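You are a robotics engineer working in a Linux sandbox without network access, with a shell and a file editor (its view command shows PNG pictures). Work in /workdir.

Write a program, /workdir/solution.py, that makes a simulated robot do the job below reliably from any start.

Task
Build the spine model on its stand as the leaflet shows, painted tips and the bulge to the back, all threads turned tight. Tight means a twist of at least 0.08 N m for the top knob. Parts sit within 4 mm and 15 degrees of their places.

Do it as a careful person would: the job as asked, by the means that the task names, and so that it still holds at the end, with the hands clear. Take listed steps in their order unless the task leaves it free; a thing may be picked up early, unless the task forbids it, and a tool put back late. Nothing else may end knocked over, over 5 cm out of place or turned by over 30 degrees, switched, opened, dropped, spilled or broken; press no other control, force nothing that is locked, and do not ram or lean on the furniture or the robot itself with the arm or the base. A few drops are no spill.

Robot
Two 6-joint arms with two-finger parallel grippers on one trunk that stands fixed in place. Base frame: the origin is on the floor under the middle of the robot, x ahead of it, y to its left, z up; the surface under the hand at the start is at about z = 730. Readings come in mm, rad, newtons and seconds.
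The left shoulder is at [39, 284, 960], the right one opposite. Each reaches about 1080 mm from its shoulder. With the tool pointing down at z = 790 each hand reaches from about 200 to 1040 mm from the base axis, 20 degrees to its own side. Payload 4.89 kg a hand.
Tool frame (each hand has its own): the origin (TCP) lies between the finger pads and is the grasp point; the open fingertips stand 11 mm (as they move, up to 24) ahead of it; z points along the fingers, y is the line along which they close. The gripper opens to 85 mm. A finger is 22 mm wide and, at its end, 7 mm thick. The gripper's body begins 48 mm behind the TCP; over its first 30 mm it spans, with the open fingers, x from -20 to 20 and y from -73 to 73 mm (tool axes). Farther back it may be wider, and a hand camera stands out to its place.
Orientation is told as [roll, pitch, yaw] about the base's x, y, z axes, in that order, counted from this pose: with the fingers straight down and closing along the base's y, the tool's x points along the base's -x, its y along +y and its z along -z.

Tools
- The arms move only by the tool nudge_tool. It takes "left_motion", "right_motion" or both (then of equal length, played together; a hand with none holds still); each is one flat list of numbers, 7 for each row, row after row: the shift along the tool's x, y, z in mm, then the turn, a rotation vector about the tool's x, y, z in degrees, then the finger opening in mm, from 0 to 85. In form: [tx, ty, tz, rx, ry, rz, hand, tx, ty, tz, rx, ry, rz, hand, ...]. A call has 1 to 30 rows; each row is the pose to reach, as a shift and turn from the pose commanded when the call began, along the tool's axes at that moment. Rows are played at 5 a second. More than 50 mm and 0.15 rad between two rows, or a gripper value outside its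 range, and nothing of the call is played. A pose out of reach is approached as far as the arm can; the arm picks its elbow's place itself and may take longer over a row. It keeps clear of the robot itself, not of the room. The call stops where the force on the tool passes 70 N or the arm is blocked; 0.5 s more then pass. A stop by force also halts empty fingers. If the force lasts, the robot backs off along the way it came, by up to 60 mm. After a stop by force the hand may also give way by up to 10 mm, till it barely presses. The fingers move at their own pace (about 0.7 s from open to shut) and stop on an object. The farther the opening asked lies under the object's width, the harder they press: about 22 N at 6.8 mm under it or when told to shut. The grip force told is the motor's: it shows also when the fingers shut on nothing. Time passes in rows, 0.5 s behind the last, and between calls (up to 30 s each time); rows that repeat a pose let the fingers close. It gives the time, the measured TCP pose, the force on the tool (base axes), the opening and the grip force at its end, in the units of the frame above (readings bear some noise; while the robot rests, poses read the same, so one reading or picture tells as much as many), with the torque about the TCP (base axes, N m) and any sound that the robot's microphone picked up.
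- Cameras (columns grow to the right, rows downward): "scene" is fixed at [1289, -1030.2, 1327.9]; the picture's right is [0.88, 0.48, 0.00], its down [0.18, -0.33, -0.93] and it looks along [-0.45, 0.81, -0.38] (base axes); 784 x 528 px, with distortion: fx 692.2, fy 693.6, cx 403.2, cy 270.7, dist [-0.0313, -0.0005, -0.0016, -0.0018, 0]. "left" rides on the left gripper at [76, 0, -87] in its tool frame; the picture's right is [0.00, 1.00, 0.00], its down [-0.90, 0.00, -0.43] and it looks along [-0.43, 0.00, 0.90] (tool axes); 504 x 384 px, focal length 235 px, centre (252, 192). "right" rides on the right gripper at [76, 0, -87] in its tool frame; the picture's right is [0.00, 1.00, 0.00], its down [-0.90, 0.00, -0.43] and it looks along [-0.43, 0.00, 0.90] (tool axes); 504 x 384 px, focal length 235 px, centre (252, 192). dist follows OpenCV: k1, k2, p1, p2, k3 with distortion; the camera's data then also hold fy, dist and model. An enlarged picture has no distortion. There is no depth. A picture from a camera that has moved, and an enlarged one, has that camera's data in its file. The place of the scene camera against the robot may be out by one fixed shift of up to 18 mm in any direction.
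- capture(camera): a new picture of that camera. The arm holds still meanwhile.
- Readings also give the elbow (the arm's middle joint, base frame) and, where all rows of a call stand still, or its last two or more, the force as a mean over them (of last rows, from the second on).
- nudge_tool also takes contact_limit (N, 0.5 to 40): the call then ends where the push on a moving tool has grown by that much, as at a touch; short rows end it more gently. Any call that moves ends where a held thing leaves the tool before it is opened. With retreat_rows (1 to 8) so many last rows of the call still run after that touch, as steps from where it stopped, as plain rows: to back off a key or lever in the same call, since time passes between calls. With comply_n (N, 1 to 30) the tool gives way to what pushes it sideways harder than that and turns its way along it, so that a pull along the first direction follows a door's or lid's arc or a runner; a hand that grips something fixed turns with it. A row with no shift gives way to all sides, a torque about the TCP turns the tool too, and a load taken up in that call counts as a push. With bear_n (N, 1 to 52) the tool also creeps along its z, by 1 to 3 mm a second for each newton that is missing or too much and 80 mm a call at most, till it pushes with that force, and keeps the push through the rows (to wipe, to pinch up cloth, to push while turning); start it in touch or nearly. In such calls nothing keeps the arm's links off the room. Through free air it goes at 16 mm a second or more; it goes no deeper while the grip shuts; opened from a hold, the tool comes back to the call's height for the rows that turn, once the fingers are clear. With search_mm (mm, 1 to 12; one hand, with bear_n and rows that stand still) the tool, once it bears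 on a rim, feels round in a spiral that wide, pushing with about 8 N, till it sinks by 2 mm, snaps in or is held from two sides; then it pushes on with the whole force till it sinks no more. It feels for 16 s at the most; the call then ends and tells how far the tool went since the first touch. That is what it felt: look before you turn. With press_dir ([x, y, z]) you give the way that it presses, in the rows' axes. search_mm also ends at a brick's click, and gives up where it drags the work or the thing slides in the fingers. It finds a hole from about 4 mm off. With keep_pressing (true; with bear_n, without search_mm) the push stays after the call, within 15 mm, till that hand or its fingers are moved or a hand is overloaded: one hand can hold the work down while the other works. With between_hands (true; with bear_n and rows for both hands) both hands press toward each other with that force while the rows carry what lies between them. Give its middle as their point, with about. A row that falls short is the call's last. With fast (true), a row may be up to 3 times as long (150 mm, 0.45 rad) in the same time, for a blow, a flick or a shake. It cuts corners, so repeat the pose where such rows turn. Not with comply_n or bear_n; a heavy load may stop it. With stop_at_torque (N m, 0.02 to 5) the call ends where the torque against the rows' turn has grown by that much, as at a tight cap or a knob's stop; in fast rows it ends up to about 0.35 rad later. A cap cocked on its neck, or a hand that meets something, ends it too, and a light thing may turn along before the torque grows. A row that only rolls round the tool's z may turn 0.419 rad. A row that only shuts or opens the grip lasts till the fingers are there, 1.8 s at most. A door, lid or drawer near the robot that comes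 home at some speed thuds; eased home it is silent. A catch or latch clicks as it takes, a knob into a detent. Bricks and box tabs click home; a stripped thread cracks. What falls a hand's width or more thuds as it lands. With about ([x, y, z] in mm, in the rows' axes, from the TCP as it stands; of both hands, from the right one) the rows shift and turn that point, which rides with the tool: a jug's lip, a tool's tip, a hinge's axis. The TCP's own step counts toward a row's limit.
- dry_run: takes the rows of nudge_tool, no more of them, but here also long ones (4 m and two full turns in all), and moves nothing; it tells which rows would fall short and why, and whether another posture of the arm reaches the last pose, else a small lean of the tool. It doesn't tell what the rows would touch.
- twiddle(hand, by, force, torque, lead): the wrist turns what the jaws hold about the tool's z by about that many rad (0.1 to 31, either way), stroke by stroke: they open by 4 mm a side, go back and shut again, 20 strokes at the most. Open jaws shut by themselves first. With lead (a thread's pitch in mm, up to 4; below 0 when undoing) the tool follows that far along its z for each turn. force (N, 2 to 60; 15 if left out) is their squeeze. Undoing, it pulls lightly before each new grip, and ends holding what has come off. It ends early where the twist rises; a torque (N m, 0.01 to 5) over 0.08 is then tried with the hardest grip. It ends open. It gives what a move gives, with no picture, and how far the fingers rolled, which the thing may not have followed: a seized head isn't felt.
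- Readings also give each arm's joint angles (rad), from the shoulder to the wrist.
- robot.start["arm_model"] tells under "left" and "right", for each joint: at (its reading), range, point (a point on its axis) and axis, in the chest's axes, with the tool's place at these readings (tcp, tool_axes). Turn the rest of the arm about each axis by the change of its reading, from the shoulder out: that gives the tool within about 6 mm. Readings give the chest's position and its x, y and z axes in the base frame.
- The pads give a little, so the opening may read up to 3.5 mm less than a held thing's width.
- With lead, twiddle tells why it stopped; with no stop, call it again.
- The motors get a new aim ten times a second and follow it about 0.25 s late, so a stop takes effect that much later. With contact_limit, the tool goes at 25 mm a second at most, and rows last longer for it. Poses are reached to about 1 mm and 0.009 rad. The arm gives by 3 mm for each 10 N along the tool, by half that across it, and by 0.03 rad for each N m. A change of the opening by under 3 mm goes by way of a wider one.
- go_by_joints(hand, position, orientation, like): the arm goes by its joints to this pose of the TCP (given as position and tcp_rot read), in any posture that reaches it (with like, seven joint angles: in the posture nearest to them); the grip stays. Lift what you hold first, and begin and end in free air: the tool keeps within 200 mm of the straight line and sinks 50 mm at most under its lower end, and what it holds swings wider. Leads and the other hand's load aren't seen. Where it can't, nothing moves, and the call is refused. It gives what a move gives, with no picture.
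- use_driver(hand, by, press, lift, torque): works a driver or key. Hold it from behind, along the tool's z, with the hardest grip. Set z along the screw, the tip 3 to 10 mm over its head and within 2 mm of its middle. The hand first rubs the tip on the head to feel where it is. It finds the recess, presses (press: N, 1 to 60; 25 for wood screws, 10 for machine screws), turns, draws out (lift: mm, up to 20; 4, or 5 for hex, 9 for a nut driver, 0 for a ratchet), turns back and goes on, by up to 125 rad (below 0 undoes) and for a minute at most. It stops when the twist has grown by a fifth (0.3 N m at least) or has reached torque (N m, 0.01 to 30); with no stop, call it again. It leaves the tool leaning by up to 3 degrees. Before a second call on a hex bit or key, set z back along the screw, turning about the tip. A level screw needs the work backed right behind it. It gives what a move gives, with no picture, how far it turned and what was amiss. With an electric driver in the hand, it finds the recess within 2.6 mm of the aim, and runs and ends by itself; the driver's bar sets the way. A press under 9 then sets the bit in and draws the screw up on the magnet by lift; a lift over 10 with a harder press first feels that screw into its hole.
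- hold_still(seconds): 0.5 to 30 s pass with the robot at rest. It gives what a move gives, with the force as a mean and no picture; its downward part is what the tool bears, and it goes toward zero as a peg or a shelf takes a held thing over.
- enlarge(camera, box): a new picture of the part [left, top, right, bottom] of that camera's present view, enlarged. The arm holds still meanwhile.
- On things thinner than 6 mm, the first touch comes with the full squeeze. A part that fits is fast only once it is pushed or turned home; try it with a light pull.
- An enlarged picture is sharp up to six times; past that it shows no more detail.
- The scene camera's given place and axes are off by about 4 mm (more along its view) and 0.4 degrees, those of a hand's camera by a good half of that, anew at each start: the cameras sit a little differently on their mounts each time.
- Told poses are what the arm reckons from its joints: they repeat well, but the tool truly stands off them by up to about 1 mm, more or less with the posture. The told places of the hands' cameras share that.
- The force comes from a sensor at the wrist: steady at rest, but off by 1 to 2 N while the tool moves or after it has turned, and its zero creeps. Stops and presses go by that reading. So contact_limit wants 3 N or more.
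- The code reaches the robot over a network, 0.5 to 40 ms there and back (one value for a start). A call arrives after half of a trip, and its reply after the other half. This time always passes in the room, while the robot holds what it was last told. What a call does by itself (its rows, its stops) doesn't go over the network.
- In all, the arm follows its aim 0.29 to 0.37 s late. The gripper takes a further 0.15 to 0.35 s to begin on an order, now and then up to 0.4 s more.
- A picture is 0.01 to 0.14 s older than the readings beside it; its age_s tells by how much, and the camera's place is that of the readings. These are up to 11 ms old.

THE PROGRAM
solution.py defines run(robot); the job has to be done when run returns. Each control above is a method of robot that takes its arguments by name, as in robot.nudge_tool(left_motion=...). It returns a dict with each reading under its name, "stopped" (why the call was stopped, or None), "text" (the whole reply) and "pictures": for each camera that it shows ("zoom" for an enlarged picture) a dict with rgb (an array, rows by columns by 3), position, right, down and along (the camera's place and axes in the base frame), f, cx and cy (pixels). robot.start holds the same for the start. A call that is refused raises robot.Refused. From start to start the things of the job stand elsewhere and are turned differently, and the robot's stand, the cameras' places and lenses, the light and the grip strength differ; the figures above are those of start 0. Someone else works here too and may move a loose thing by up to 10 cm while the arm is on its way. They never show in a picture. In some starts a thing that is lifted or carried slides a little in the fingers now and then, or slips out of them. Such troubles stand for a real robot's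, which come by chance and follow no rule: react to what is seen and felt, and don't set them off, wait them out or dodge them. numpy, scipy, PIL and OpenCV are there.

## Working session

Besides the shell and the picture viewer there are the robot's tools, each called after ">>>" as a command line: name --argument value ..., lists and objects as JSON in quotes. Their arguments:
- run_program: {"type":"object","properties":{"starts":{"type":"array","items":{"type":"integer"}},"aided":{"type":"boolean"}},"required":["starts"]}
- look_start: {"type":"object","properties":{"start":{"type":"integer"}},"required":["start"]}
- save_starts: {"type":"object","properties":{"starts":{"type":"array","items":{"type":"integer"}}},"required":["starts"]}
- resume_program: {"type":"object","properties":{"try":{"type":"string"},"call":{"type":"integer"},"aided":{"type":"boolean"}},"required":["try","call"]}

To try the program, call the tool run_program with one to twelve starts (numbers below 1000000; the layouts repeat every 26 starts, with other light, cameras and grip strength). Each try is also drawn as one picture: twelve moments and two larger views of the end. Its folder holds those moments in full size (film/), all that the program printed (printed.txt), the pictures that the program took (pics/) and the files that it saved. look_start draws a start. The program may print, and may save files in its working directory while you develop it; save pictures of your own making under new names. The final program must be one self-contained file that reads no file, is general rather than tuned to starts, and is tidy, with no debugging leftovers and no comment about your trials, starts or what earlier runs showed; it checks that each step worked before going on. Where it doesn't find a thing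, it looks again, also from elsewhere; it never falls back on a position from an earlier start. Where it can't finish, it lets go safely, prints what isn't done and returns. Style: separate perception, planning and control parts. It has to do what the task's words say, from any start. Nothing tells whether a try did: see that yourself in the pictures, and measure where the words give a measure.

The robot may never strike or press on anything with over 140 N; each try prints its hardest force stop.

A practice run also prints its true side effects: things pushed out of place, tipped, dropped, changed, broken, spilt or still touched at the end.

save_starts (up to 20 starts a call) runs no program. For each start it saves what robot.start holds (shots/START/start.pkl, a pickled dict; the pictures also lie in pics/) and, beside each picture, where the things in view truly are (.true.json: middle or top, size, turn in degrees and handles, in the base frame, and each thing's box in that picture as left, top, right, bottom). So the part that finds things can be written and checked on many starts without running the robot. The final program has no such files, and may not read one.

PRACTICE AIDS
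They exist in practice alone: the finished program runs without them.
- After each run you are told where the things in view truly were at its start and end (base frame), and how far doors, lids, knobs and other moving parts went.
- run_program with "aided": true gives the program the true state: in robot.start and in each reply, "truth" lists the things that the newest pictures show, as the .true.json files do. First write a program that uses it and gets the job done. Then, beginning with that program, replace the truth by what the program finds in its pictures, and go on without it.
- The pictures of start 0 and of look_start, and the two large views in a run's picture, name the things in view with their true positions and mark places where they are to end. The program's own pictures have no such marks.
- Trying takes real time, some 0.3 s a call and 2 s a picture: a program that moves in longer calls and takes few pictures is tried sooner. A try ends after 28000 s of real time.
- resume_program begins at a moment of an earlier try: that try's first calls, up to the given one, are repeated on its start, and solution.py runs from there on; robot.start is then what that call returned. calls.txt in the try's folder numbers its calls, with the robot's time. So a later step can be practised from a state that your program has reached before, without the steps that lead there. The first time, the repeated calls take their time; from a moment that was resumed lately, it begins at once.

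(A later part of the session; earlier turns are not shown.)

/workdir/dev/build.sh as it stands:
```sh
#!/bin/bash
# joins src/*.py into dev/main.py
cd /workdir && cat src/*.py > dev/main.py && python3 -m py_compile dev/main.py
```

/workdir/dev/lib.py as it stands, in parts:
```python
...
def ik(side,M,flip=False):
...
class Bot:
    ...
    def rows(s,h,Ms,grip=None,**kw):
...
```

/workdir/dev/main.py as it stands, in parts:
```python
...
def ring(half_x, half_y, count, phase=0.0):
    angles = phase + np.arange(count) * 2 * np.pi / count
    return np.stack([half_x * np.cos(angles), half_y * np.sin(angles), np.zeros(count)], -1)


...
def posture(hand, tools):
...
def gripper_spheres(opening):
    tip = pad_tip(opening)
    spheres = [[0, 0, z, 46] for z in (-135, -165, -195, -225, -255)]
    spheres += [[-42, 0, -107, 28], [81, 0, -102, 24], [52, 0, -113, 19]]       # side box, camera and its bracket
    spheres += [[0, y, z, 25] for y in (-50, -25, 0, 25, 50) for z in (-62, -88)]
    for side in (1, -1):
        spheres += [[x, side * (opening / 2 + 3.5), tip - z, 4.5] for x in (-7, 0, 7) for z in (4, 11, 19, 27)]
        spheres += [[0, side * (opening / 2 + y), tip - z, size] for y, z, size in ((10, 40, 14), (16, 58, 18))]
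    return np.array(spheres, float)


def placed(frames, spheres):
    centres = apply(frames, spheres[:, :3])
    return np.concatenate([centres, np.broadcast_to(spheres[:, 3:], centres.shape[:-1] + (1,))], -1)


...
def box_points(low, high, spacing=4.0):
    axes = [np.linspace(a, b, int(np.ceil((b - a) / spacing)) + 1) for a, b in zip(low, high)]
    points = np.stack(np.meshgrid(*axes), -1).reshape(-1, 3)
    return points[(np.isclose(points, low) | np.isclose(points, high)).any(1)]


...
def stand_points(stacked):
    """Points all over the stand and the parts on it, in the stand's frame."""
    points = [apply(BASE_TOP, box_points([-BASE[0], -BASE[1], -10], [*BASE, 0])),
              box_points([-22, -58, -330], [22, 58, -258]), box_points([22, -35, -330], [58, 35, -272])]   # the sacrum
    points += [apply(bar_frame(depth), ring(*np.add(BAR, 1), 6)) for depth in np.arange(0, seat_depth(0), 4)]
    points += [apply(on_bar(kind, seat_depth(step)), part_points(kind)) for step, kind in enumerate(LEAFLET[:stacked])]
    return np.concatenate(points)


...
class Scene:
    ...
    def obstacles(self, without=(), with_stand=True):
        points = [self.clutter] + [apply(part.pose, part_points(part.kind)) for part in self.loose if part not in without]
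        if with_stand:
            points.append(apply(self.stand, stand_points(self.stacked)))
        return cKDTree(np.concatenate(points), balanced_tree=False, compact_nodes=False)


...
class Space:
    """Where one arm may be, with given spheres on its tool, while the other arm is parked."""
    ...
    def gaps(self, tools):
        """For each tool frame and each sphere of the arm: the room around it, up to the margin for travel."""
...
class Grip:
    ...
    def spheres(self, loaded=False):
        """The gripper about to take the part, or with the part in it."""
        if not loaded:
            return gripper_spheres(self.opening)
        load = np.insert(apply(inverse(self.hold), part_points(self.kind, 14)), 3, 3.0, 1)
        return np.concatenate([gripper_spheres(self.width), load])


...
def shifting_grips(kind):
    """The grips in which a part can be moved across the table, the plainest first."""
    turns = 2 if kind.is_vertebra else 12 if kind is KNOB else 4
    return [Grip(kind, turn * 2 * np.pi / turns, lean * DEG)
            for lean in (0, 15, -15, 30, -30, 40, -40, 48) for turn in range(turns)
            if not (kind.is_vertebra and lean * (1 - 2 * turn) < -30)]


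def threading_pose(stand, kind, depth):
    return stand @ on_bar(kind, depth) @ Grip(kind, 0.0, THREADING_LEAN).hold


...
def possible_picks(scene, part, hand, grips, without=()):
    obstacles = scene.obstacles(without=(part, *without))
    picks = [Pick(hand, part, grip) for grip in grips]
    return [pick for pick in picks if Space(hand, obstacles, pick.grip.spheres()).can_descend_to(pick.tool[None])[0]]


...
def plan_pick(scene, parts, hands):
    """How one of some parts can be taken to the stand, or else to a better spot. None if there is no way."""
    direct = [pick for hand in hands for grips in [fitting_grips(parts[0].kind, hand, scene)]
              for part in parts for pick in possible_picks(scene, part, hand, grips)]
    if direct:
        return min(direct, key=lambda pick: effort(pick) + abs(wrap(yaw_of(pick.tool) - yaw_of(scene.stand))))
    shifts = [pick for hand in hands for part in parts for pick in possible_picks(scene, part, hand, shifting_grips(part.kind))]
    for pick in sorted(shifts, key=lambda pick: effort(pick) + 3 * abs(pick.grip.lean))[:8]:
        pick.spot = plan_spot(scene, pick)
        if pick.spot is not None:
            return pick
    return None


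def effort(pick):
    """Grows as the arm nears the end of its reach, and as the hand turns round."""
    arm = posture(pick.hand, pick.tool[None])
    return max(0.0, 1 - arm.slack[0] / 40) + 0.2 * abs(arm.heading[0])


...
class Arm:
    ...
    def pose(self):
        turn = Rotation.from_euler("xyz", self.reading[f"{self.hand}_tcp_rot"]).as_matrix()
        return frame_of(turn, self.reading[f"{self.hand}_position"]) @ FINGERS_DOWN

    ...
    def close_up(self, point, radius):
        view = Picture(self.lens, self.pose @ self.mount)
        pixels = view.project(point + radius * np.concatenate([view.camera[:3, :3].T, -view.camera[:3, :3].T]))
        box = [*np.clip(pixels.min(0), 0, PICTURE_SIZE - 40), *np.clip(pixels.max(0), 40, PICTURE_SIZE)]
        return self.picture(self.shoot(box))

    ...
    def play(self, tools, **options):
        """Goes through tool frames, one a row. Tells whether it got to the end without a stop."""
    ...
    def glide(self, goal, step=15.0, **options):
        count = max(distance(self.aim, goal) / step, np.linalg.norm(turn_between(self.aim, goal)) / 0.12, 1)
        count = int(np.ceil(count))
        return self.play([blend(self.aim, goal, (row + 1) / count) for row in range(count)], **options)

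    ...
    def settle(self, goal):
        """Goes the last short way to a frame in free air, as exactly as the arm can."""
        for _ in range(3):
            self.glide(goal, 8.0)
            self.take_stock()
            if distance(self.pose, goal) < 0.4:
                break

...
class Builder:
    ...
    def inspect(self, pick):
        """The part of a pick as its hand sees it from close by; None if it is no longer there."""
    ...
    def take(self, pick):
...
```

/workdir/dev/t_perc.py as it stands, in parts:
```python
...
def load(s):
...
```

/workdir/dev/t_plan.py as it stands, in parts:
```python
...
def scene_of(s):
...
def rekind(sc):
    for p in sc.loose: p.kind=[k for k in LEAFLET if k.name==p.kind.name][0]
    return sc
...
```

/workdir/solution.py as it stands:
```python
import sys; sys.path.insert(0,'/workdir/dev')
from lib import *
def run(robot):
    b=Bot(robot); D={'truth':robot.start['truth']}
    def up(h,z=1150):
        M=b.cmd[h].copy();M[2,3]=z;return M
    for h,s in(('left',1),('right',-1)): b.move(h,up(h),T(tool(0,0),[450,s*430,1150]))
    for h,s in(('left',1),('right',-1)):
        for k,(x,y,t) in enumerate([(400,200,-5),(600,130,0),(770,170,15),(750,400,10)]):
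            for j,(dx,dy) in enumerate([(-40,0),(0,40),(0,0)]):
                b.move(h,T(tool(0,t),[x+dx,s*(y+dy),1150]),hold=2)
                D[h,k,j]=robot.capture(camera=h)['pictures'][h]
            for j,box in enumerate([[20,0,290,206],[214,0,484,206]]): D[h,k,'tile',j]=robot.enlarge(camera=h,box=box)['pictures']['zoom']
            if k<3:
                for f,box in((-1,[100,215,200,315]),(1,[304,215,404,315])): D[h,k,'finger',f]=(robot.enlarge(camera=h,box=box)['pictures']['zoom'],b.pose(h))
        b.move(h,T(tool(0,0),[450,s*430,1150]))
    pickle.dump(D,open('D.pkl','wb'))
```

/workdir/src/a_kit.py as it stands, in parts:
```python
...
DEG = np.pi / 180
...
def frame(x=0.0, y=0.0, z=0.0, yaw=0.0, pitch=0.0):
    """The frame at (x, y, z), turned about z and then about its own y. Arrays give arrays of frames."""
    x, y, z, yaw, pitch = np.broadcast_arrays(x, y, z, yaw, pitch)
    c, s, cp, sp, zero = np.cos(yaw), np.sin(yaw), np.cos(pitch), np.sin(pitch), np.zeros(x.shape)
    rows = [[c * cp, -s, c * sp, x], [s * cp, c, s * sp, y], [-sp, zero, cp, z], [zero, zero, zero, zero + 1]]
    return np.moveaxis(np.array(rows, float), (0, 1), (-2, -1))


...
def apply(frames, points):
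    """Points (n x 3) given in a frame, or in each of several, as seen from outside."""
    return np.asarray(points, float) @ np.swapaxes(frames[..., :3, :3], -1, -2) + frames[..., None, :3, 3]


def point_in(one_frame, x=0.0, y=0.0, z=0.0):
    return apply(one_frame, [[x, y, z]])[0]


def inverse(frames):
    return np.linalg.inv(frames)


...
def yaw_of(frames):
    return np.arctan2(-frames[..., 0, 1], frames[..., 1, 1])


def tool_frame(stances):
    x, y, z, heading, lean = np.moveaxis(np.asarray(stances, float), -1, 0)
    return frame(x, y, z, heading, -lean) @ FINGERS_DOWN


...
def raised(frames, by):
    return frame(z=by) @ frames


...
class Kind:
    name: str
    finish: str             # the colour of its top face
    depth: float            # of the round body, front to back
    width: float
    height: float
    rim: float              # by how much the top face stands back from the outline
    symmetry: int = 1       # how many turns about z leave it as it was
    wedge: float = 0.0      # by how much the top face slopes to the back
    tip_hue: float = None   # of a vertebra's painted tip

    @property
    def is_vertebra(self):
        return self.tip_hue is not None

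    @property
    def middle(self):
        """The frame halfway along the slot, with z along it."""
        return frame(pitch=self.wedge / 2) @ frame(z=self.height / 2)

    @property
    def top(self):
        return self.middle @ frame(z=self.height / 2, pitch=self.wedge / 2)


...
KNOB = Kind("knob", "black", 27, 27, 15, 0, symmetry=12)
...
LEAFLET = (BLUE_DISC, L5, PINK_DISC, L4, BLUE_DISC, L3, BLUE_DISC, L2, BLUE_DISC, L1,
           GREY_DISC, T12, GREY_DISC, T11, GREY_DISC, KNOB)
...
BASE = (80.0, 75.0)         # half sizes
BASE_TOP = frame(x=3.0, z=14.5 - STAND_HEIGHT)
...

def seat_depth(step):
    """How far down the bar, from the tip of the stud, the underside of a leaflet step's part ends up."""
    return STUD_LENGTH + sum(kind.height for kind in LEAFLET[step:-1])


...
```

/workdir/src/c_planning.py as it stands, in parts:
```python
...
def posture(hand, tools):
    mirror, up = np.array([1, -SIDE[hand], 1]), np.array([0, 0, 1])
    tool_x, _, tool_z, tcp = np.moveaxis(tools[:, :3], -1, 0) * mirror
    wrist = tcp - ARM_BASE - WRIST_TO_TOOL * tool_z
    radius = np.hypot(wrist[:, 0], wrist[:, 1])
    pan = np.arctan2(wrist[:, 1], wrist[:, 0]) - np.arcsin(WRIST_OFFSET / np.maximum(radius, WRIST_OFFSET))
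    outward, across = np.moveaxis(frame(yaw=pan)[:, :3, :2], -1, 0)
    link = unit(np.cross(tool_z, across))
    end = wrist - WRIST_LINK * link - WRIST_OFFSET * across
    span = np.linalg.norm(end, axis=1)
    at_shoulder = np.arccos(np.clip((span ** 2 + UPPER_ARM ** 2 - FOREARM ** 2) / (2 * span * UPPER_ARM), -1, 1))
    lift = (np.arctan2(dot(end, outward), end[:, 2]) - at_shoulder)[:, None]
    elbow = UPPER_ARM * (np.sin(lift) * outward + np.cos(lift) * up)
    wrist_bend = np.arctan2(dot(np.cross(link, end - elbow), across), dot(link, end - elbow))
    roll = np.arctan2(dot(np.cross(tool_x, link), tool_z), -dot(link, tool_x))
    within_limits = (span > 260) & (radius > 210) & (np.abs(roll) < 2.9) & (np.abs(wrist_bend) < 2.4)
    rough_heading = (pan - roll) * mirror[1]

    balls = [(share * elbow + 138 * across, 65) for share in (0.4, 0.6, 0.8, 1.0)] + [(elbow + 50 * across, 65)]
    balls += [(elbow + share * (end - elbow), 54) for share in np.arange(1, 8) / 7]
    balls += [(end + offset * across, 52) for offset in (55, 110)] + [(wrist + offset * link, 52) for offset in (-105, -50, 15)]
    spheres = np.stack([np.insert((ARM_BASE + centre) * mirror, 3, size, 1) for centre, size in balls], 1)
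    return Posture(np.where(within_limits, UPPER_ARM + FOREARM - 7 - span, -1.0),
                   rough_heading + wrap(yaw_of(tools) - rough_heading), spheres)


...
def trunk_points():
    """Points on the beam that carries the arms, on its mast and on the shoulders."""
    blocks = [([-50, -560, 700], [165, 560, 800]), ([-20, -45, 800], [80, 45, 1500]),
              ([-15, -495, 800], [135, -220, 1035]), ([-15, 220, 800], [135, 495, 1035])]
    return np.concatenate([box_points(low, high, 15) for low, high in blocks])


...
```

```bash
cd /workdir/dev; cat > t_x.py <<'E'
from t_plan import *
import lib
for s in (39,48,10):
    sc=rekind(scene_of(s))
    for h in HANDS:
        tools=np.array([threading_pose(sc.stand,BLUE_DISC,d) for d in np.linspace(-22,262,8)])
        g=Space(h,sc.obstacles(with_stand=False),Grip(BLUE_DISC,0.,THREADING_LEAN).spheres()).gaps(tools)
        print(s,h,posture(h,tools).slack.round(),g.min(1).round(),g.argmin(1));print('   ',lib.ik(h,tools[0]),lib.ik(h,tools[-1]))
for h in HANDS: print([(j['range']) for j in pickle.load(open('../shots/0/start.pkl','rb'))['arm_model'][h]['joints']])
E
python3 t_x.py
```

```text
39 left [-19.  -4.   4.  13.  26.  39.  47.  49.] [-inf -inf -56. -54. -54. -60. -61. -58.] [0 0 0 0 0 0 0 0]
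    None [0.64 1.23 0.   0.75 2.18 2.53 1.32]
39 right [144. 161. 158. 161. 188. 220. 239. 240.] [  7.   5.   1.  -3.  -5.  -9. -14. -16.] [0 0 0 0 0 0 0 0]
    [ 0.18  0.53  0.    1.24  2.37  1.2  -0.48] [ 0.14  0.93  0.    1.6   3.39  1.05 -0.4 ]
48 left [ 99. 120. 149. 173. 178. 173. 165. 154.] [  9.   9.  11.  11.   6.  -2. -13. -27.] [0 0 0 0 0 0 0 0]
    [0.58 0.5  0.   1.03 1.11 2.14 2.27] [0.64 0.84 0.   1.28 1.4  2.3  2.49]
48 right [214. 235. 238. 246. 272. 302. 324. 331.] [ 14.  14.  14.  14.  14.  10.   1. -14.] [0 0 0 0 0 0 0 0]
    [ 0.39  0.3   0.    1.51  2.12  0.94 -1.07] [ 0.31  0.74  0.    1.89  3.05  0.66 -1.06]
10 left [ 70.  87.  99. 111. 124. 136. 143. 145.] [ -7.  -8.  -9. -10. -14. -21. -30. -42.] [0 0 0 0 0 0 0 0]
    [0.68 0.68 0.   0.87 1.64 2.26 1.44] [0.75 0.97 0.   1.24 2.26 2.55 1.52]
10 right [260. 280. 278. 283. 314. 350. 372. 372.] [ 14.  14.  14.  14.  14.  12.   1. -15.] [0 0 0 0 0 0 0 0]
    [ 0.23  0.23  0.    1.66  2.52  1.23 -0.44] [ 0.18  0.78  0.    2.01  3.67  1.08 -0.37]Traceback (most recent call last):
  File "/workdir/dev/t_x.py", line 9, in <module>
    for h in HANDS: print([(j['range']) for j in pickle.load(open('../shots/0/start.pkl','rb'))['arm_model'][h]['joints']])
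                                                 ~~~~~~~~~~~~~~~~~~~~~~~~~~~~~~~~~~~~~~~~~~~~~~~~~~~~~~~~~~~~~~^^^^^^^^^^
KeyError: 'joints'
```

```bash
cd /workdir && python3 - <<'E'
s=open('src/c_planning.py').read()
s=s.replace("for share in (0.4, 0.6, 0.8, 1.0)","for share in (0.6, 0.8, 1.0)").replace("np.abs(wrist_bend) < 2.4","np.abs(wrist_bend) < 2.65")
s=s.replace("([-15, -495, 800], [135, -220, 1035]), ([-15, 220, 800], [135, 495, 1035])","([-15, -495, 800], [135, -345, 1035]), ([-15, 345, 800], [135, 495, 1035])").replace("(radius > 210)","(radius > 290)")
open('src/c_planning.py','w').write(s)
E
bash dev/build.sh; rm /tmp/scene*.pkl; cd dev; (python3 t_plan.py 39 29 > /tmp/a.txt & python3 t_plan.py 48 10 > /tmp/b.txt; wait); cat /tmp/a.txt /tmp/b.txt
```

```text
== 39
[ 820.29  -48.61 1074.  ] 45.0
28219 16
blue r 0 40 look 0  0.4s 0 0 1 | L5 ( r 180 0 look 0 SHIFT 67 0.4s 0 0 0 | L5 ( r 0 40 look 0  0.1s 0 0 2 | pink r 0 40 look 30  0.1s 1 0 1 | L4 ( r 0 40 look 0  0.1s 0 0 1 | blue r 0 40 look 0  0.3s 0 0 1 | L3 ( r 0 40 look 0  0.1s 0 0 1 | blue r 0 40 look 0  0.2s 0 0 1 | L2 ( r 0 40 look 40  0.2s 1 0 1 | blue r 180 40 look 10  0.1s 1 0 1 | L1 ( r 0 40 look 20  0.1s 2 0 1 | grey r 270 0 look 10 SHIFT 150 1.1s 0 1 0 | grey r 0 40 look 0  0.3s 0 0 1 | T12  r 0 40 look 0  0.1s 0 0 1 | grey r 0 -15 look 20 SHIFT 66 0.7s 1 2 0 | grey r 180 40 look 20  0.2s 1 0 1 | T11  r 0 40 look 0  0.1s 1 0 1 | grey r 270 40 look 40 SHIFT 113 0.5s 1 0 0 | grey r 0 40 look 0  0.2s 1 1 1 | 
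== 29
[ 821.2   -47.19 1074.  ] 45.0
27431 16
blue r 180 0 look 0 SHIFT 36 1.3s 0 0 0 | blue r 0 40 look 0  0.4s 0 0 1 | L5 ( r 0 40 look 0  0.2s 0 0 1 | pink r 0 40 look 0  0.2s 0 0 1 | L4 ( r 0 40 look 0  0.2s 0 0 1 | blue r 270 0 look 0 SHIFT 62 1.7s 0 0 0 | blue r 0 40 look 10  0.4s 0 0 1 | L3 ( l 180 0 look 0 SHIFT 122 0.6s 0 0 0 0 | L3 ( r 0 40 look 0  0.2s 0 0 0 1 | blue r 270 15 look 20 SHIFT 36 1.1s 1 0 0 | blue r 0 40 look 10  0.4s 0 0 1 | L2 ( l 180 0 look 0 SHIFT 12 0.5s 0 0 0 0 | L2 ( r 0 40 look 10  0.2s 0 0 0 1 | NO PICK blue disc [array([ 929.06, -130.33])]
L1 ( l 180 0 look 0 SHIFT 50 0.4s 0 0 0 0 | L1 ( r 0 40 look 20  0.1s 0 0 0 1 | grey r 0 40 look 0  0.3s 1 0 1 | T12  r 0 40 look 0  0.1s 0 0 1 | grey r 0 40 look 10  0.3s 0 0 1 | T11  l 180 0 look 0 SHIFT 83 0.5s 0 0 0 0 | T11  r 0 40 look 0  0.1s 0 0 0 1 | grey r 0 40 look 0  0.1s 0 0 1 | 
== 48
[ 563.65   95.62 1074.  ] 89.89438968750001
35285 16
blue r 0 40 look 0  0.4s 1 1 1 | L5 ( l 180 0 look 0 SHIFT 111 0.4s 0 0 0 0 | L5 ( l 0 40 look 0  0.1s 0 0 2 | pink l 0 40 look 10  0.1s 1 0 2 | L4 ( l 0 40 look 0  0.1s 0 0 1 | blue l 0 40 look 0  0.4s 2 1 1 | L3 ( r 0 40 look 0  0.1s 1 0 0 1 | blue l 0 40 look 0  0.2s 0 1 1 1 | NO PICK L2 (green tip) [array([350.58, 313.22])]
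blue r 180 40 look 0  0.1s 1 0 0 1 | L1 ( l 0 0 look 0 SHIFT 88 0.6s 0 0 0 0 | L1 ( l 0 40 look 0  0.2s 0 0 1 | grey l 0 40 look 0  0.5s 1 0 1 | T12  l 0 40 look 0  0.2s 1 0 1 | grey r 0 40 look 0  0.3s 1 0 0 1 | T11  l 0 40 look 0  0.2s 0 0 0 1 | grey r 0 40 look 0  0.2s 0 0 0 1 | 
== 10
[ 678.83  -47.59 1074.  ] 45.0435290625
33441 16
blue r 0 40 look 0  0.7s 0 0 1 | L5 ( l 0 40 look 0  0.2s 0 0 0 2 | pink r 0 0 look 0 SHIFT 65 0.7s 1 0 0 0 | pink r 0 40 look 0  0.2s 0 0 1 | L4 ( r 0 40 look 0  0.2s 0 0 1 | blue r 0 40 look 0  0.5s 1 0 1 | L3 ( l 0 0 look 0 SHIFT 102 0.6s 0 0 0 0 | L3 ( r 0 40 look 0  0.2s 0 0 0 1 | blue r 0 40 look 0  0.4s 2 0 1 | L2 ( l 0 40 look 0  0.2s 0 0 0 1 | blue r 0 40 look 0  0.2s 1 0 0 1 | NO PICK L1 (teal tip) [array([729.78, 179.53])]
grey l 270 0 look 0 SHIFT 110 1.7s 0 0 0 0 | grey r 0 40 look 0  0.4s 0 1 1 2 | T12  l 0 40 look 0  0.1s 0 0 0 1 | grey r 270 0 look 0 SHIFT 30 1.0s 1 0 0 0 | grey r 0 40 look 0  0.2s 1 0 1 | T11  l 0 40 look 0  0.1s 0 0 0 1 | grey r 0 -15 look 0 SHIFT 98 0.5s 1 0 0 0 | grey r 0 40 look 0  0.1s 0 0 1 | 
```

```bash
cd /workdir/dev; cat >> t_plan.py <<'E'
def why(sc,p,n=6):
    ob=sc.obstacles(without=(p,));rows=[];print(p.kind.name,p.pose[:2,3],round(yaw_of(p.pose)/DEG))
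    for h in HANDS:
        for g in shifting_grips(p.kind):
            t=raised(p.pose@g.hold,np.linspace(0,45,4));sp=Space(h,ob,g.spheres());G=sp.gaps(t);i=np.unravel_index(G.argmin(),G.shape)
            S=np.concatenate([posture(h,t).spheres,placed(t,sp.tool_spheres)],1)[i]
            rows.append((G.min(),h,round(g.turn/DEG),round(g.lean/DEG),'slack',posture(h,t).slack.min().round(),'sph',int(i[1]),S.round(),ob.data[ob.query(S[:3])[1]].round()))
    for r in sorted(rows,key=lambda r:-r[0])[:n]: print('  ',round(r[0],1),*r[1:])
E
cat > t_x.py <<'E'
from t_plan import *
for s,xy,n in ((29,(929,-130),8),(48,(350,313),7),(10,(730,180),9)):
    sc=rekind(scene_of(s));sc.stacked=n;why(sc,min(sc.loose,key=lambda p:np.linalg.norm(p.pose[:2,3]-xy)))
E
python3 t_x.py
```

```text
blue disc [ 929.06 -130.33] 115
   -1.2 right 270 15 slack 64.0 sph 32 [891. -93. 817.  25.] [875. -75. 816.]
   -1.2 right 90 -15 slack 64.0 sph 24 [891. -93. 817.  25.] [875. -75. 816.]
   -7.1 right 270 30 slack 116.0 sph 32 [ 876. -100.  811.   25.] [864. -87. 812.]
   -7.1 right 90 -30 slack 116.0 sph 24 [ 876. -100.  811.   25.] [864. -87. 812.]
   -13.6 right 270 40 slack 141.0 sph 33 [ 850. -112.  824.   25.] [ 847. -104.  816.]
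   -14.2 right 270 48 slack 153.0 sph 32 [ 857. -108.  796.   25.] [ 849. -101.  796.]
L2 (green tip) [350.58 313.22] -108
   -9.5 right 180 30 slack 249.0 sph 2 [ 128.  -72. 1232.   65.] [  80.  -45. 1232.]
   -9.5 right 0 -30 slack 249.0 sph 2 [ 128.  -72. 1232.   65.] [  80.  -45. 1232.]
   -17.6 right 180 15 slack 194.0 sph 2 [ 120.  -70. 1231.   65.] [  80.  -45. 1232.]
   -17.6 right 0 -15 slack 194.0 sph 2 [ 120.  -70. 1231.   65.] [  80.  -45. 1232.]
   -19.5 right 180 -15 slack 56.0 sph 1 [  94.  -88. 1113.   65.] [  80.  -45. 1113.]
   -24.2 right 180 0 slack 128.0 sph 2 [ 115.  -65. 1226.   65.] [  80.  -45. 1232.]
L1 (teal tip) [729.78 179.53] 74
   1.1 left 180 30 slack 201.0 sph 32 [789. 203. 810.  25.] [806. 182. 810.]
   1.1 left 0 -30 slack 201.0 sph 24 [789. 203. 810.  25.] [806. 182. 810.]
   -4.6 left 0 30 slack 190.0 sph 24 [767. 128. 810.  25.] [780. 142. 805.]
   -4.6 left 180 -30 slack 190.0 sph 32 [767. 128. 810.  25.] [780. 142. 805.]
   -7.8 left 180 15 slack 206.0 sph 32 [783. 184. 815.  25.] [790. 172. 805.]
   -7.8 left 0 -15 slack 206.0 sph 24 [783. 184. 815.  25.] [790. 172. 805.]
```

```bash
cd /workdir && python3 - <<'E'
import pickle
m=pickle.load(open('shots/0/start.pkl','rb'))['arm_model']['left'];print(type(m),[ (k,v['range']) if isinstance(v,dict) else (k,v) for k,v in m.items() if k in('range',) or isinstance(v,dict)])
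s=open('src/c_planning.py').read()
s=s.replace("(span > 260) & (radius > 290)","(span > 175) & (radius > 270)")
s=s.replace("""    spheres += [[0, y, z, 25] for y in (-50, -25, 0, 25, 50) for z in (-62, -88)]
""","""    spheres += [[0, y, -66, 21] for y in np.linspace(-52, 52, 7)] + [[0, y, -90, 24] for y in (-40, 40)] + [[0, 0, -100, 38]]
""")
s=s.replace("""    points = [apply(BASE_TOP, box_points([-BASE[0], -BASE[1], -10], [*BASE, 0])),
              box_points([-22, -58, -330], [22, 58, -258]), box_points([22, -35, -330], [58, 35, -272])]   # the sacrum
""","""    points = [apply(BASE_TOP, box_points([-BASE[0], -BASE[1], -10], [*BASE, 0])), box_points([-8, -8, -330], [8, 8, -270])]
    points += [ring(half_x, half_y, 60) + [x, 0, z] for x, z, half_x, half_y in SACRUM]
""")
s=s.replace("""    turns = 2 if kind.is_vertebra else 12 if kind is KNOB else 4
    return [Grip(kind, turn * 2 * np.pi / turns, lean * DEG)
            for lean in (0, 15, -15, 30, -30, 40, -40, 48) for turn in range(turns)
            if not (kind.is_vertebra and lean * (1 - 2 * turn) < -30)]
""","""    turns = (-15, 0, 15, 165, 180, 195) if kind.is_vertebra else range(0, 360, 30)
    grips = [Grip(kind, turn * DEG, lean * DEG) for lean in (0, 15, -15, 30, -30, 40, -40, 48) for turn in turns]
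    return [grip for grip in grips if not (kind.is_vertebra and grip.lean * np.cos(grip.turn) < -32 * DEG)]
""").replace("across the table, the plainest first.","across the table; none lies low over a vertebra's arms.")
s=s.replace("""effort(pick) + 3 * abs(pick.grip.lean))""","""effort(pick) + pick.grip.awkwardness)""")
s=s.replace("""    @property
    def hold(self):""","""    @property
    def awkwardness(self):
        return 3 * abs(self.lean) + (0 if self.kind is KNOB else 3 * abs(np.sin(2 * self.turn)))

    @property
    def hold(self):""")
open('src/c_planning.py','w').write(s)
s=open('src/a_kit.py').read()
s=s.replace("""

def seat_depth""","""SACRUM = ((0, -260, 20, 50), (0, -266, 22, 57), (4, -273, 21, 56), (16, -279, 18, 42), (28, -285, 15, 37),
          (37, -293, 14, 30), (45, -302, 13, 22), (50, -312, 10, 14))    # level sections: x, z and half sizes


def seat_depth""",1)
open('src/a_kit.py','w').write(s)
E
bash dev/build.sh; cd dev; python3 t_x.py | cut -c1-60
cat > /workdir/dev/harness.py <<'E'
"""dev wrapper: logs the steps of main.Builder and pickles its state after each"""
import sys,pickle,time,traceback; sys.path.insert(0,'/workdir/dev')
import numpy as np, main
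from main import *
np.set_printoptions(precision=2,suppress=True,linewidth=170)
class Counting:
    def __init__(s,r): s.r=r;s.start=r.start;s.Refused=r.Refused;s.n=0;s.t=0;s.log=open('log.txt','w')
    def __getattr__(s,k):
        def f(**kw):
            r=getattr(s.r,k)(**kw);s.n+=1;s.t=r.get('t',s.t)
            h=kw.get('hand') or kw.get('camera') or ('left' if 'left_motion' in kw else 'right')
            if k not in('capture','enlarge'): print('      ',s.n,k[:5],h[0],len(kw.get(h+'_motion',[]))//7,{a:b for a,b in kw.items() if 'motion' not in a},*[r.get(h+'_'+q) for q in('position','force','moment','gripper_width')],r.get('stopped') or '',r.get('heard') or '',file=s.log,flush=True)
            else: print('      ',s.n,k,h[0],file=s.log)
            if r.get('heard'): print('  HEARD',s.n,r['heard'],file=s.log)
            return r
        return f
def brief(a):
    if isinstance(a,Pick): return f'{a.hand} {brief(a.part)} turn {a.grip.turn/DEG:.0f} lean {a.grip.lean/DEG:.0f}'+('' if a.spot is None else ' -> '+brief(a.spot))
    if isinstance(a,Part): return f'{a.kind.name} {brief(a.pose)} {a.score:.2f}'
    if isinstance(a,np.ndarray) and a.shape==(4,4): return f'{a[:3,3].round(1)} {yaw_of(a)/DEG:.0f}'
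    if isinstance(a,Arm): return a.hand
    if isinstance(a,Kind): return a.name
    return str(a)[:80]
def by_name(n): return [k for k in LEAFLET if k.name==n][0]
Kind.__reduce__=lambda k:(by_name,(k.name,))
def wrap_all(robot,quiet=('go','fly','check_grip','advance')):
    R=Counting(robot)
    def say(*a):
        print(*a,file=R.log,flush=True)
        if not str(a[0]).startswith('  '): print(*a)
    main.print=say
    def wrap1(name,f):
        def g(self,*a,**k):
            if name=='advance': pickle.dump((self.scene,self.stand_for,{h:x.camera_error for h,x in self.arms.items()}),open(f'state{R.n}.pkl','wb'))
            if name not in quiet: print(f'[{R.n} t={R.t:.0f}]',name,*map(brief,a),file=R.log,flush=True)
            r=f(self,*a,**k)
            if r is not None and name not in quiet: print('    =>',brief(r),file=R.log)
            if name=='survey': print('    stand',brief(self.scene.stand),len(self.scene.loose),[(x.mount@x.camera_error@inverse(x.mount))[:3,3] for x in self.arms.values()],file=R.log)
            if name=='measure_stand': print('    ',{h:brief(v) for h,v in self.stand_for.items()},file=R.log)
            return r
        return g
    for name,f in list(vars(Builder).items()):
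        if callable(f) and not name.startswith('_'): setattr(Builder,name,wrap1(name,f))
    return R
def run(robot): main.run(wrap_all(robot))
E
echo "import sys; sys.path.insert(0,'/workdir/dev')
from harness import run" > /workdir/solution.py
```

```text
<class 'dict'> [('range', [[-2.96706, 2.96706], [-1.65806, 1.95477], [0.0, 0.0], [0.03491, 2.86234], [-1.15192, 4.76475], [-2.96706, 2.96706], [-3.05433, 3.05433]])]
blue disc [ 929.06 -130.33] 115
   6.1 right 330 30 slack 46.0 sph 42 [ 897. -129.  739.    
   6.1 right 150 -30 slack 46.0 sph 34 [ 960. -135.  739.   
   6.0 right 330 40 slack 56.0 sph 42 [ 897. -129.  739.    
   6.0 right 150 -40 slack 56.0 sph 34 [ 960. -135.  739.   
   5.8 right 330 15 slack 25.0 sph 42 [ 897. -132.  738.    
   5.8 right 150 -15 slack 25.0 sph 34 [ 960. -138.  738.   
L2 (green tip) [350.58 313.22] -108
   6.2 left 0 30 slack 583.0 sph 42 [383. 309. 739.   4.] [3
   6.2 left 180 30 slack 592.0 sph 42 [318. 318. 739.   4.] 
   6.2 left 0 -30 slack 592.0 sph 34 [380. 298. 739.   4.] [
   6.2 left 180 -30 slack 583.0 sph 34 [321. 329. 739.   4.]
   6.2 left 165 30 slack 628.0 sph 42 [321. 326. 739.   4.] 
   6.2 left 195 30 slack 557.0 sph 42 [318. 309. 739.   4.] 
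L1 (teal tip) [729.78 179.53] 74
   6.1 left 195 30 slack 238.0 sph 42 [761. 185. 739.   4.] 
   6.1 left 15 -30 slack 238.0 sph 34 [699. 186. 739.   4.] 
   5.7 left 195 15 slack 225.0 sph 42 [761. 185. 738.   4.] 
   5.7 left 15 -15 slack 225.0 sph 34 [699. 186. 738.   4.] 
   4.4 left 180 30 slack 201.0 sph 30 [791. 204. 813.  21.] 
   4.4 left 0 -30 slack 201.0 sph 24 [791. 204. 813.  21.] [
```

>>> run_program --starts '[4]'

```text
start 4: the program ran to its end; ended at 1034 s after 613 calls; force stops 0; side effects: none; picture: runs/010_start4/film.png
truly, at the start (base frame, mm): large disc middle [746.0, -149.0, 735.0], turned -88.0 degrees; red marked vertebra middle [596.0, 111.0, 745.0], turned -133.0 degrees; bulging disc middle [952.0, -138.0, 735.0], turned 146.0 degrees; orange marked vertebra middle [472.0, 160.0, 745.0], turned -40.0 degrees; large disc middle [721.0, -233.0, 735.0], turned 165.0 degrees; yellow marked vertebra middle [601.0, -71.0, 744.0], turned -31.0 degrees; large disc middle [843.0, -74.0, 735.0], turned 174.0 degrees; green marked vertebra middle [715.0, 415.0, 744.0], turned -34.0 degrees; large disc middle [905.0, -45.0, 735.0], turned -64.0 degrees; teal marked vertebra middle [678.0, 183.0, 743.0], turned -128.0 degrees; small disc middle [824.0, -163.0, 734.0], turned 107.0 degrees; blue marked vertebra middle [493.0, 8.0, 742.0], turned -34.0 degrees; small disc middle [960.0, -1.0, 734.0], turned 100.0 degrees; purple marked vertebra middle [753.0, 262.0, 741.0], turned 56.0 degrees; small disc middle [917.0, 52.0, 734.0], turned -13.0 degrees; top knob middle [914.0, -181.0, 737.0], turned -4.0 degrees
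truly, at the end (base frame, mm): large disc middle [741.0, 13.0, 928.0], turned -45.0 degrees; red marked vertebra middle [760.0, 30.0, 844.0], turned -45.0 degrees; bulging disc middle [745.0, 15.0, 855.0], turned -45.0 degrees; orange marked vertebra middle [757.0, 27.0, 877.0], turned -45.0 degrees; large disc middle [740.0, 11.0, 891.0], turned 135.0 degrees; yellow marked vertebra middle [756.0, 27.0, 911.0], turned -45.0 degrees; large disc middle [745.0, 15.0, 964.0], turned 136.0 degrees; green marked vertebra middle [758.0, 30.0, 945.0], turned -45.0 degrees; large disc middle [748.0, 19.0, 819.0], turned -44.0 degrees; teal marked vertebra middle [762.0, 35.0, 977.0], turned -45.0 degrees; small disc middle [748.0, 19.0, 997.0], turned 135.0 degrees; blue marked vertebra middle [764.0, 38.0, 1010.0], turned -44.0 degrees; small disc middle [751.0, 21.0, 1057.0], turned 135.0 degrees; purple marked vertebra middle [766.0, 39.0, 1041.0], turned -43.0 degrees; small disc middle [751.0, 22.0, 1028.0], turned -46.0 degrees; top knob middle [914.0, -181.0, 737.0], turned -4.0 degrees
```

View /workdir/runs/010_start4/film.png

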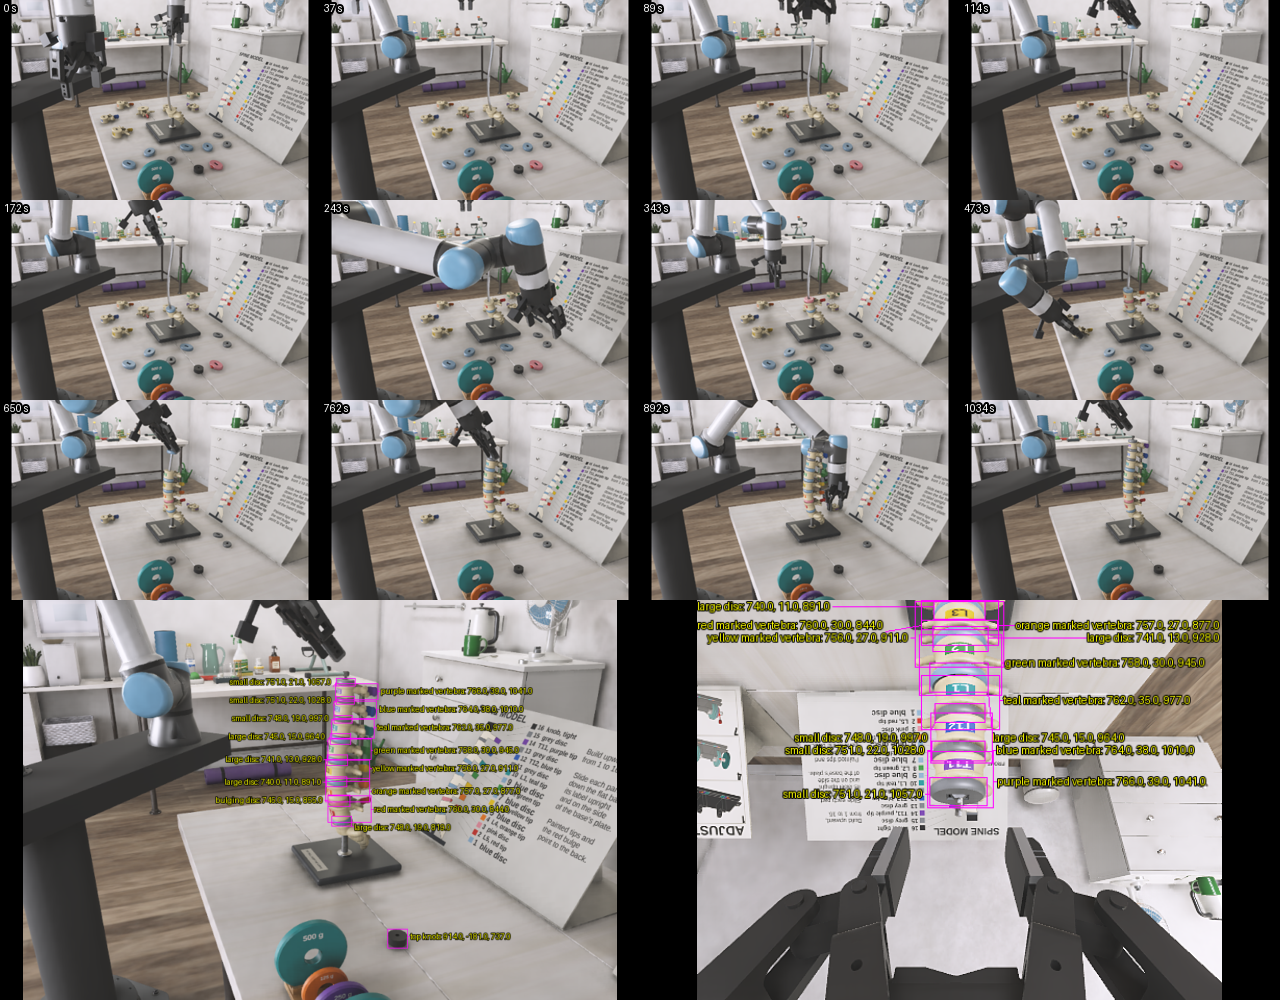

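```bash
cd /workdir/runs/010_start4; ls | tr '\n' ' '; du -sh .; grep -E "stand |take|seat|HEARD|\{'(left|right)" log.txt | grep -v measure_ | uniq | cut -c1-150; grep depth log.txt | head -14; tail -3 calls.txt | cut -c1-200
```

```text
calls.txt film film.png log.txt pics printed.txt solution.py state130.pkl state177.pkl state200.pkl state233.pkl state262.pkl state292.pkl state320.pkl state346.pkl state373.pkl state401.pkl state430.pkl state457.pkl state484.pkl state516.pkl state536.pkl state563.pkl state588.pkl state88.pkl 51M	.
    stand [ 750.7   19.1 1074. ] 45 16 [array([ 1.05, -2.2 , -0.11]), array([-0.93,  0.02,  1.33])]
     {'right': '[ 752.    22.  1073.8] 45'}
[107 t=98] take right blue disc [906.4 -44.8 730. ] 26 0.45 turn 0 lean 40
   seat True 0.0 [-0.1  0.4  1.9]
     {'right': '[ 752.    22.  1073.8] 45', 'left': '[ 750.5   22.  1074.1] 45'}
[152 t=178] take left L5 (red tip) [577.9 126.1 730. ] -42 0.44 turn 0 lean 40
   seat True 0.0 [0.  0.  2.7]
[184 t=244] take right pink disc [ 954.8 -133.9  730. ] -124 0.46 turn 180 lean 15 -> [900.7 -30.9 730. ] -80
     {'right': '[ 752.    22.  1073.8] 45', 'left': '[ 750.5   22.  1074.1] 45'}
[206 t=281] take left pink disc [900.2 -35.4 730. ] -80 0.52 turn 0 lean 40
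   seat True 0.0 [0.  0.8 2.2]
     {'right': '[ 752.    22.  1073.8] 45', 'left': '[ 750.5   22.  1074.1] 45'}
[238 t=343] take left L4 (orange tip) [456.8 142.3 730. ] 49 0.46 turn 0 lean 40
   seat True 0.0 [-0.2 -0.2  1.1]
     {'right': '[ 752.    22.  1073.8] 45', 'left': '[ 750.5   22.  1074.1] 45'}
[268 t=403] take right blue disc [ 722.1 -231.9  730. ] 75 0.49 turn 0 lean 40
   seat True 0.0 [ 1.2 -0.6 -0.9]
     {'right': '[ 752.    22.  1073.8] 45', 'left': '[ 750.5   22.  1074.1] 45'}
[299 t=463] take left L3 (yellow tip) [589.2 -91.  730. ] 58 0.44 turn 0 lean 40
   seat True 0.0 [-0.2 -0.3  0.9]
     {'right': '[ 752.    22.  1073.8] 45', 'left': '[ 750.5   22.  1074.1] 45'}
[327 t=515] take left blue disc [ 746.4 -149.9  730. ] 2 0.46 turn 0 lean 40
   seat True 0.5 [1.3 1.3 1.8]
     {'right': '[ 752.    22.  1073.8] 45', 'left': '[ 750.5   22.  1074.1] 45'}
[351 t=564] take left L2 (green tip) [702.2 395.8 730. ] 55 0.47 turn 0 lean 40
   seat True 0.5 [-0.2  0.5  0.9]
     {'right': '[ 752.    22.  1073.8] 45', 'left': '[ 750.5   22.  1074.1] 45'}
[379 t=619] take right blue disc [843.6 -73.6 730. ] 83 0.46 turn 0 lean 40
   seat True 0.5 [ 0.5  0.1 -0.4]
     {'right': '[ 752.    22.  1073.8] 45', 'left': '[ 750.5   22.  1074.1] 45'}
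[408 t=673] take left L1 (teal tip) [659.6 196.9 730. ] -38 0.45 turn 0 lean 40
   seat True 0.5 [1.2 0.6 3.4]
     {'right': '[ 752.    22.  1073.8] 45', 'left': '[ 750.5   22.  1074.1] 45'}
[437 t=726] take right grey disc [ 825.2 -163.3  730. ] 17 0.51 turn 0 lean 40
   seat True 0.5 [-0.2  0.6  2.3]
     {'right': '[ 752.    22.  1073.8] 45', 'left': '[ 750.5   22.  1074.1] 45'}
[463 t=775] take left T12 (blue tip) [480.4 -10.2 730. ] 54 0.47 turn 0 lean 40
   seat True 0.5 [0.3 0.2 0.3]
     {'right': '[ 752.    22.  1073.8] 45', 'left': '[ 750.5   22.  1074.1] 45'}
[493 t=830] take right grey disc [918.5  53.9 730. ] 78 0.48 turn 0 lean 40
   seat True 1.0 [0.3 0.  1.4]
[521 t=882] take left T11 (purple tip) [771.6 249.1 730. ] 147 0.43 turn 180 lean 0 -> [690.7 226.8 730. ] 60
     {'right': '[ 752.    22.  1073.8] 45', 'left': '[ 750.5   22.  1074.1] 45'}
[542 t=918] take left T11 (purple tip) [690.9 228.  730. ] 58 0.47 turn 0 lean 40
   seat True 1.5 [0.8 0.4 0.7]
[571 t=970] take right grey disc [961.2   0.3 730. ] 10 0.45 turn 30 lean 30 -> [950.7  -5.9 730. ] 40
     {'right': '[ 752.    22.  1073.8] 45', 'left': '[ 750.5   22.  1074.1] 45'}
[594 t=1001] take right grey disc [951.4  -7.1 730. ] 40 0.51 turn 0 lean 40
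   seat True 1.0 [-0.3 -0.2  1.1]
   depth 58.0 push [-0.1  0.5  1.6] shift [-0.   0.1  0. ] [0.   0.   0.01]
   depth 98.0 push [-0.2  0.7  1.5] shift [-0.   0.2  0. ] [ 0.02  0.01 -0.01]
   depth 138.0 push [0.2 1.1 0.9] shift [-0.   0.3  0. ] [-0.01 -0.05 -0.02]
   depth 178.0 push [0.4 0.7 1.1] shift [0.  0.5 0. ] [ 0.02 -0.01  0.  ]
   depth 218.0 push [0.8 2.  1.4] shift [0.2 0.8 0. ] [-0.03  0.02 -0.04]
   depth 256.0 push [0.9 1.5 0.5] shift [0.3 1.  0. ] [-0.01 -0.05 -0.08]
   depth 58.0 push [ 1.4 -1.7  2. ] shift [ 0.2 -0.3  0. ] [-0.06  0.05  0.01]
   depth 98.0 push [ 1.1 -1.5  1.2] shift [ 0.4 -0.5  0. ] [-0.04 -0.05 -0.04]
   depth 138.0 push [ 0.1 -0.9  1.8] shift [ 0.4 -0.6  0. ] [-0.02  0.03  0.01]
   depth 178.0 push [ 0.7 -1.8  2.2] shift [ 0.5 -0.9  0. ] [-0.02  0.06  0.05]
   depth 218.0 push [0.9 0.3 2.2] shift [ 0.6 -0.8  0. ] [0.   0.07 0.06]
   depth 246.0 push [0.6 0.3 1.3] shift [ 0.7 -0.8  0. ] [ 0.01 -0.01  0.01]
   depth 58.0 push [-0.2  0.5  1.1] shift [2.5 0.1 0. ] [0.04 0.   0.  ]
   depth 98.0 push [0.4 0.6 0.5] shift [2.5 0.2 0. ] [ 0.   -0.03 -0.04]
611 1030.4 s nudge_tool
612 1031.9 s nudge_tool
613 1033.6 s nudge_tool
```

```bash
cd /workdir && cat >> dev/harness.py <<'E'
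def restore(robot,path):
    R=wrap_all(robot);b=Builder(R);b.scene,b.stand_for,err=pickle.load(open('/workdir/runs/'+path,'rb'))
    for h,x in b.arms.items(): x.camera_error=err[h]
    return R,b
E
cat > solution.py <<'E'
import sys; sys.path.insert(0,'/workdir/dev')
from harness import *
def run(robot):
    R,b=restore(robot,'010_start4/state588.pkl');sc=b.scene;sc.stacked=15;sc.loose=[p for p in sc.loose if p.kind is KNOB]
    a=b.arms['right'];L=b.arms['left'];S=b.stand_for['right']
    def pk(p): return min(possible_picks(sc,p,'right',[Grip(KNOB,t*30*DEG,0.) for t in range(12)]),key=effort)
    p=pk(b.inspect(pk(sc.loose[0])));b.take(p)
    at=lambda d,h=0: frame(*S[:3,3])@frame(z=-d,yaw=h*DEG)@Grip(KNOB,0.,0.).hold@b.in_hand
    b.go(a,at(-22,90))
    v=S@tool_frame([0,130,60,-90*DEG,55*DEG]);b.fly(L,v)
    def say(t):
        print(t,R.n,'off',point_in(a.pose)-point_in(at(0)),'F',a.force,'M',a.moment,a.width,a.reading['stopped'],a.reading.get('heard'))
        cv2.imwrite(f'k_{t}.png',L.close_up(point_in(S),25).rgb[:,:,::-1])
    a.settle(at(-4,90));say('a_over')
    a.glide(at(10,90),.5,contact_limit=3);say('b_touch')
    a.play([a.aim]*5,bear_n=5,search_mm=3);say('c_search');print(a.reading['text'][:600])
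E
```

```text
(no output)
```

>>> resume_program --try "010_start4" --call 613

```text
start 4: the program ran to its end; ended at 1070 s after 26 calls; force stops 0; side effects: sp knob is still touched; picture: runs/011_start4/film.png
truly, at the start (base frame, mm): large disc middle [746.0, -149.0, 735.0], turned -88.0 degrees; red marked vertebra middle [596.0, 111.0, 745.0], turned -133.0 degrees; bulging disc middle [952.0, -138.0, 735.0], turned 146.0 degrees; orange marked vertebra middle [472.0, 160.0, 745.0], turned -40.0 degrees; large disc middle [721.0, -233.0, 735.0], turned 165.0 degrees; yellow marked vertebra middle [601.0, -71.0, 744.0], turned -31.0 degrees; large disc middle [843.0, -74.0, 735.0], turned 174.0 degrees; green marked vertebra middle [715.0, 415.0, 744.0], turned -34.0 degrees; large disc middle [905.0, -45.0, 735.0], turned -64.0 degrees; teal marked vertebra middle [678.0, 183.0, 743.0], turned -128.0 degrees; small disc middle [824.0, -163.0, 734.0], turned 107.0 degrees; blue marked vertebra middle [493.0, 8.0, 742.0], turned -34.0 degrees; small disc middle [960.0, -1.0, 734.0], turned 100.0 degrees; purple marked vertebra middle [753.0, 262.0, 741.0], turned 56.0 degrees; small disc middle [917.0, 52.0, 734.0], turned -13.0 degrees; top knob middle [914.0, -181.0, 737.0], turned -4.0 degrees
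truly, at the end (base frame, mm): large disc middle [741.0, 13.0, 928.0], turned -45.0 degrees; red marked vertebra middle [760.0, 30.0, 844.0], turned -45.0 degrees; bulging disc middle [745.0, 15.0, 855.0], turned -45.0 degrees; orange marked vertebra middle [757.0, 27.0, 877.0], turned -45.0 degrees; large disc middle [740.0, 11.0, 891.0], turned 135.0 degrees; yellow marked vertebra middle [756.0, 27.0, 911.0], turned -45.0 degrees; large disc middle [745.0, 15.0, 964.0], turned 136.0 degrees; green marked vertebra middle [758.0, 30.0, 945.0], turned -45.0 degrees; large disc middle [748.0, 19.0, 819.0], turned -44.0 degrees; teal marked vertebra middle [762.0, 35.0, 977.0], turned -45.0 degrees; small disc middle [748.0, 19.0, 997.0], turned 135.0 degrees; blue marked vertebra middle [764.0, 38.0, 1010.0], turned -44.0 degrees; small disc middle [751.0, 21.0, 1057.0], turned 135.0 degrees; purple marked vertebra middle [766.0, 39.0, 1041.0], turned -43.0 degrees; small disc middle [751.0, 22.0, 1028.0], turned -46.0 degrees; top knob middle [751.0, 22.0, 1075.0], turned 72.0 degrees
a_over 21 off [-0.05  0.5   3.66] F [ 0.9 -0.9 -2.8] M [0.23 0.11 0.1 ] 26.8 None None
b_touch 23 off [-0.95  0.4  -0.54] F [0.3 1.  0.7] M [ 0.03  0.07 -0.01] 26.8 stopped in row 15 (right hand): the force on the tool changed by as much as was asked; the commanded pose now lies on the row's line, as far along as the tool got None
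c_search 25 off [-1.35  1.5  -6.34] F [-0.3 -0.3  0.8] M [0.06 0.08 0.03] 26.5 stopped in row 5 (right hand): it sank and bears again, or is held from two sides; the commanded pose is now the measured one None
t: 1070.4
left_position: [659.8, 114.1, 1134.0]
left_tcp_rot: [-0.003, -0.956, -0.784]
left_force: [2.0, 1.2, 1.2]
left_mean force: [2.12, 1.23, 0.98]
left_moment: [-0.1, 0.21, -0.24]
left_gripper_width: 52.5
left_grip_force: 0.1
left_joint angles: [0.068, 0.127, 0.0, 1.923, 2.869, 1.004, -0.464]
left_elbow: [114.0, 409.0, 1382.0]
right_position: [751.0, 23.5, 1094.0]
right_tcp_rot: [0.0, 0.007, 1.572]
right_force: [-0.3, -0.3, 0.8]
right_mean force: [-0.06, 1.88, 3.51]
right_moment: [0.06, 0.08, 0.03]
right_gripper_width: 26.5
right_grip_force: 29.8
right_joint angles: [0.408, 0.916, 0.0, 0.3
```

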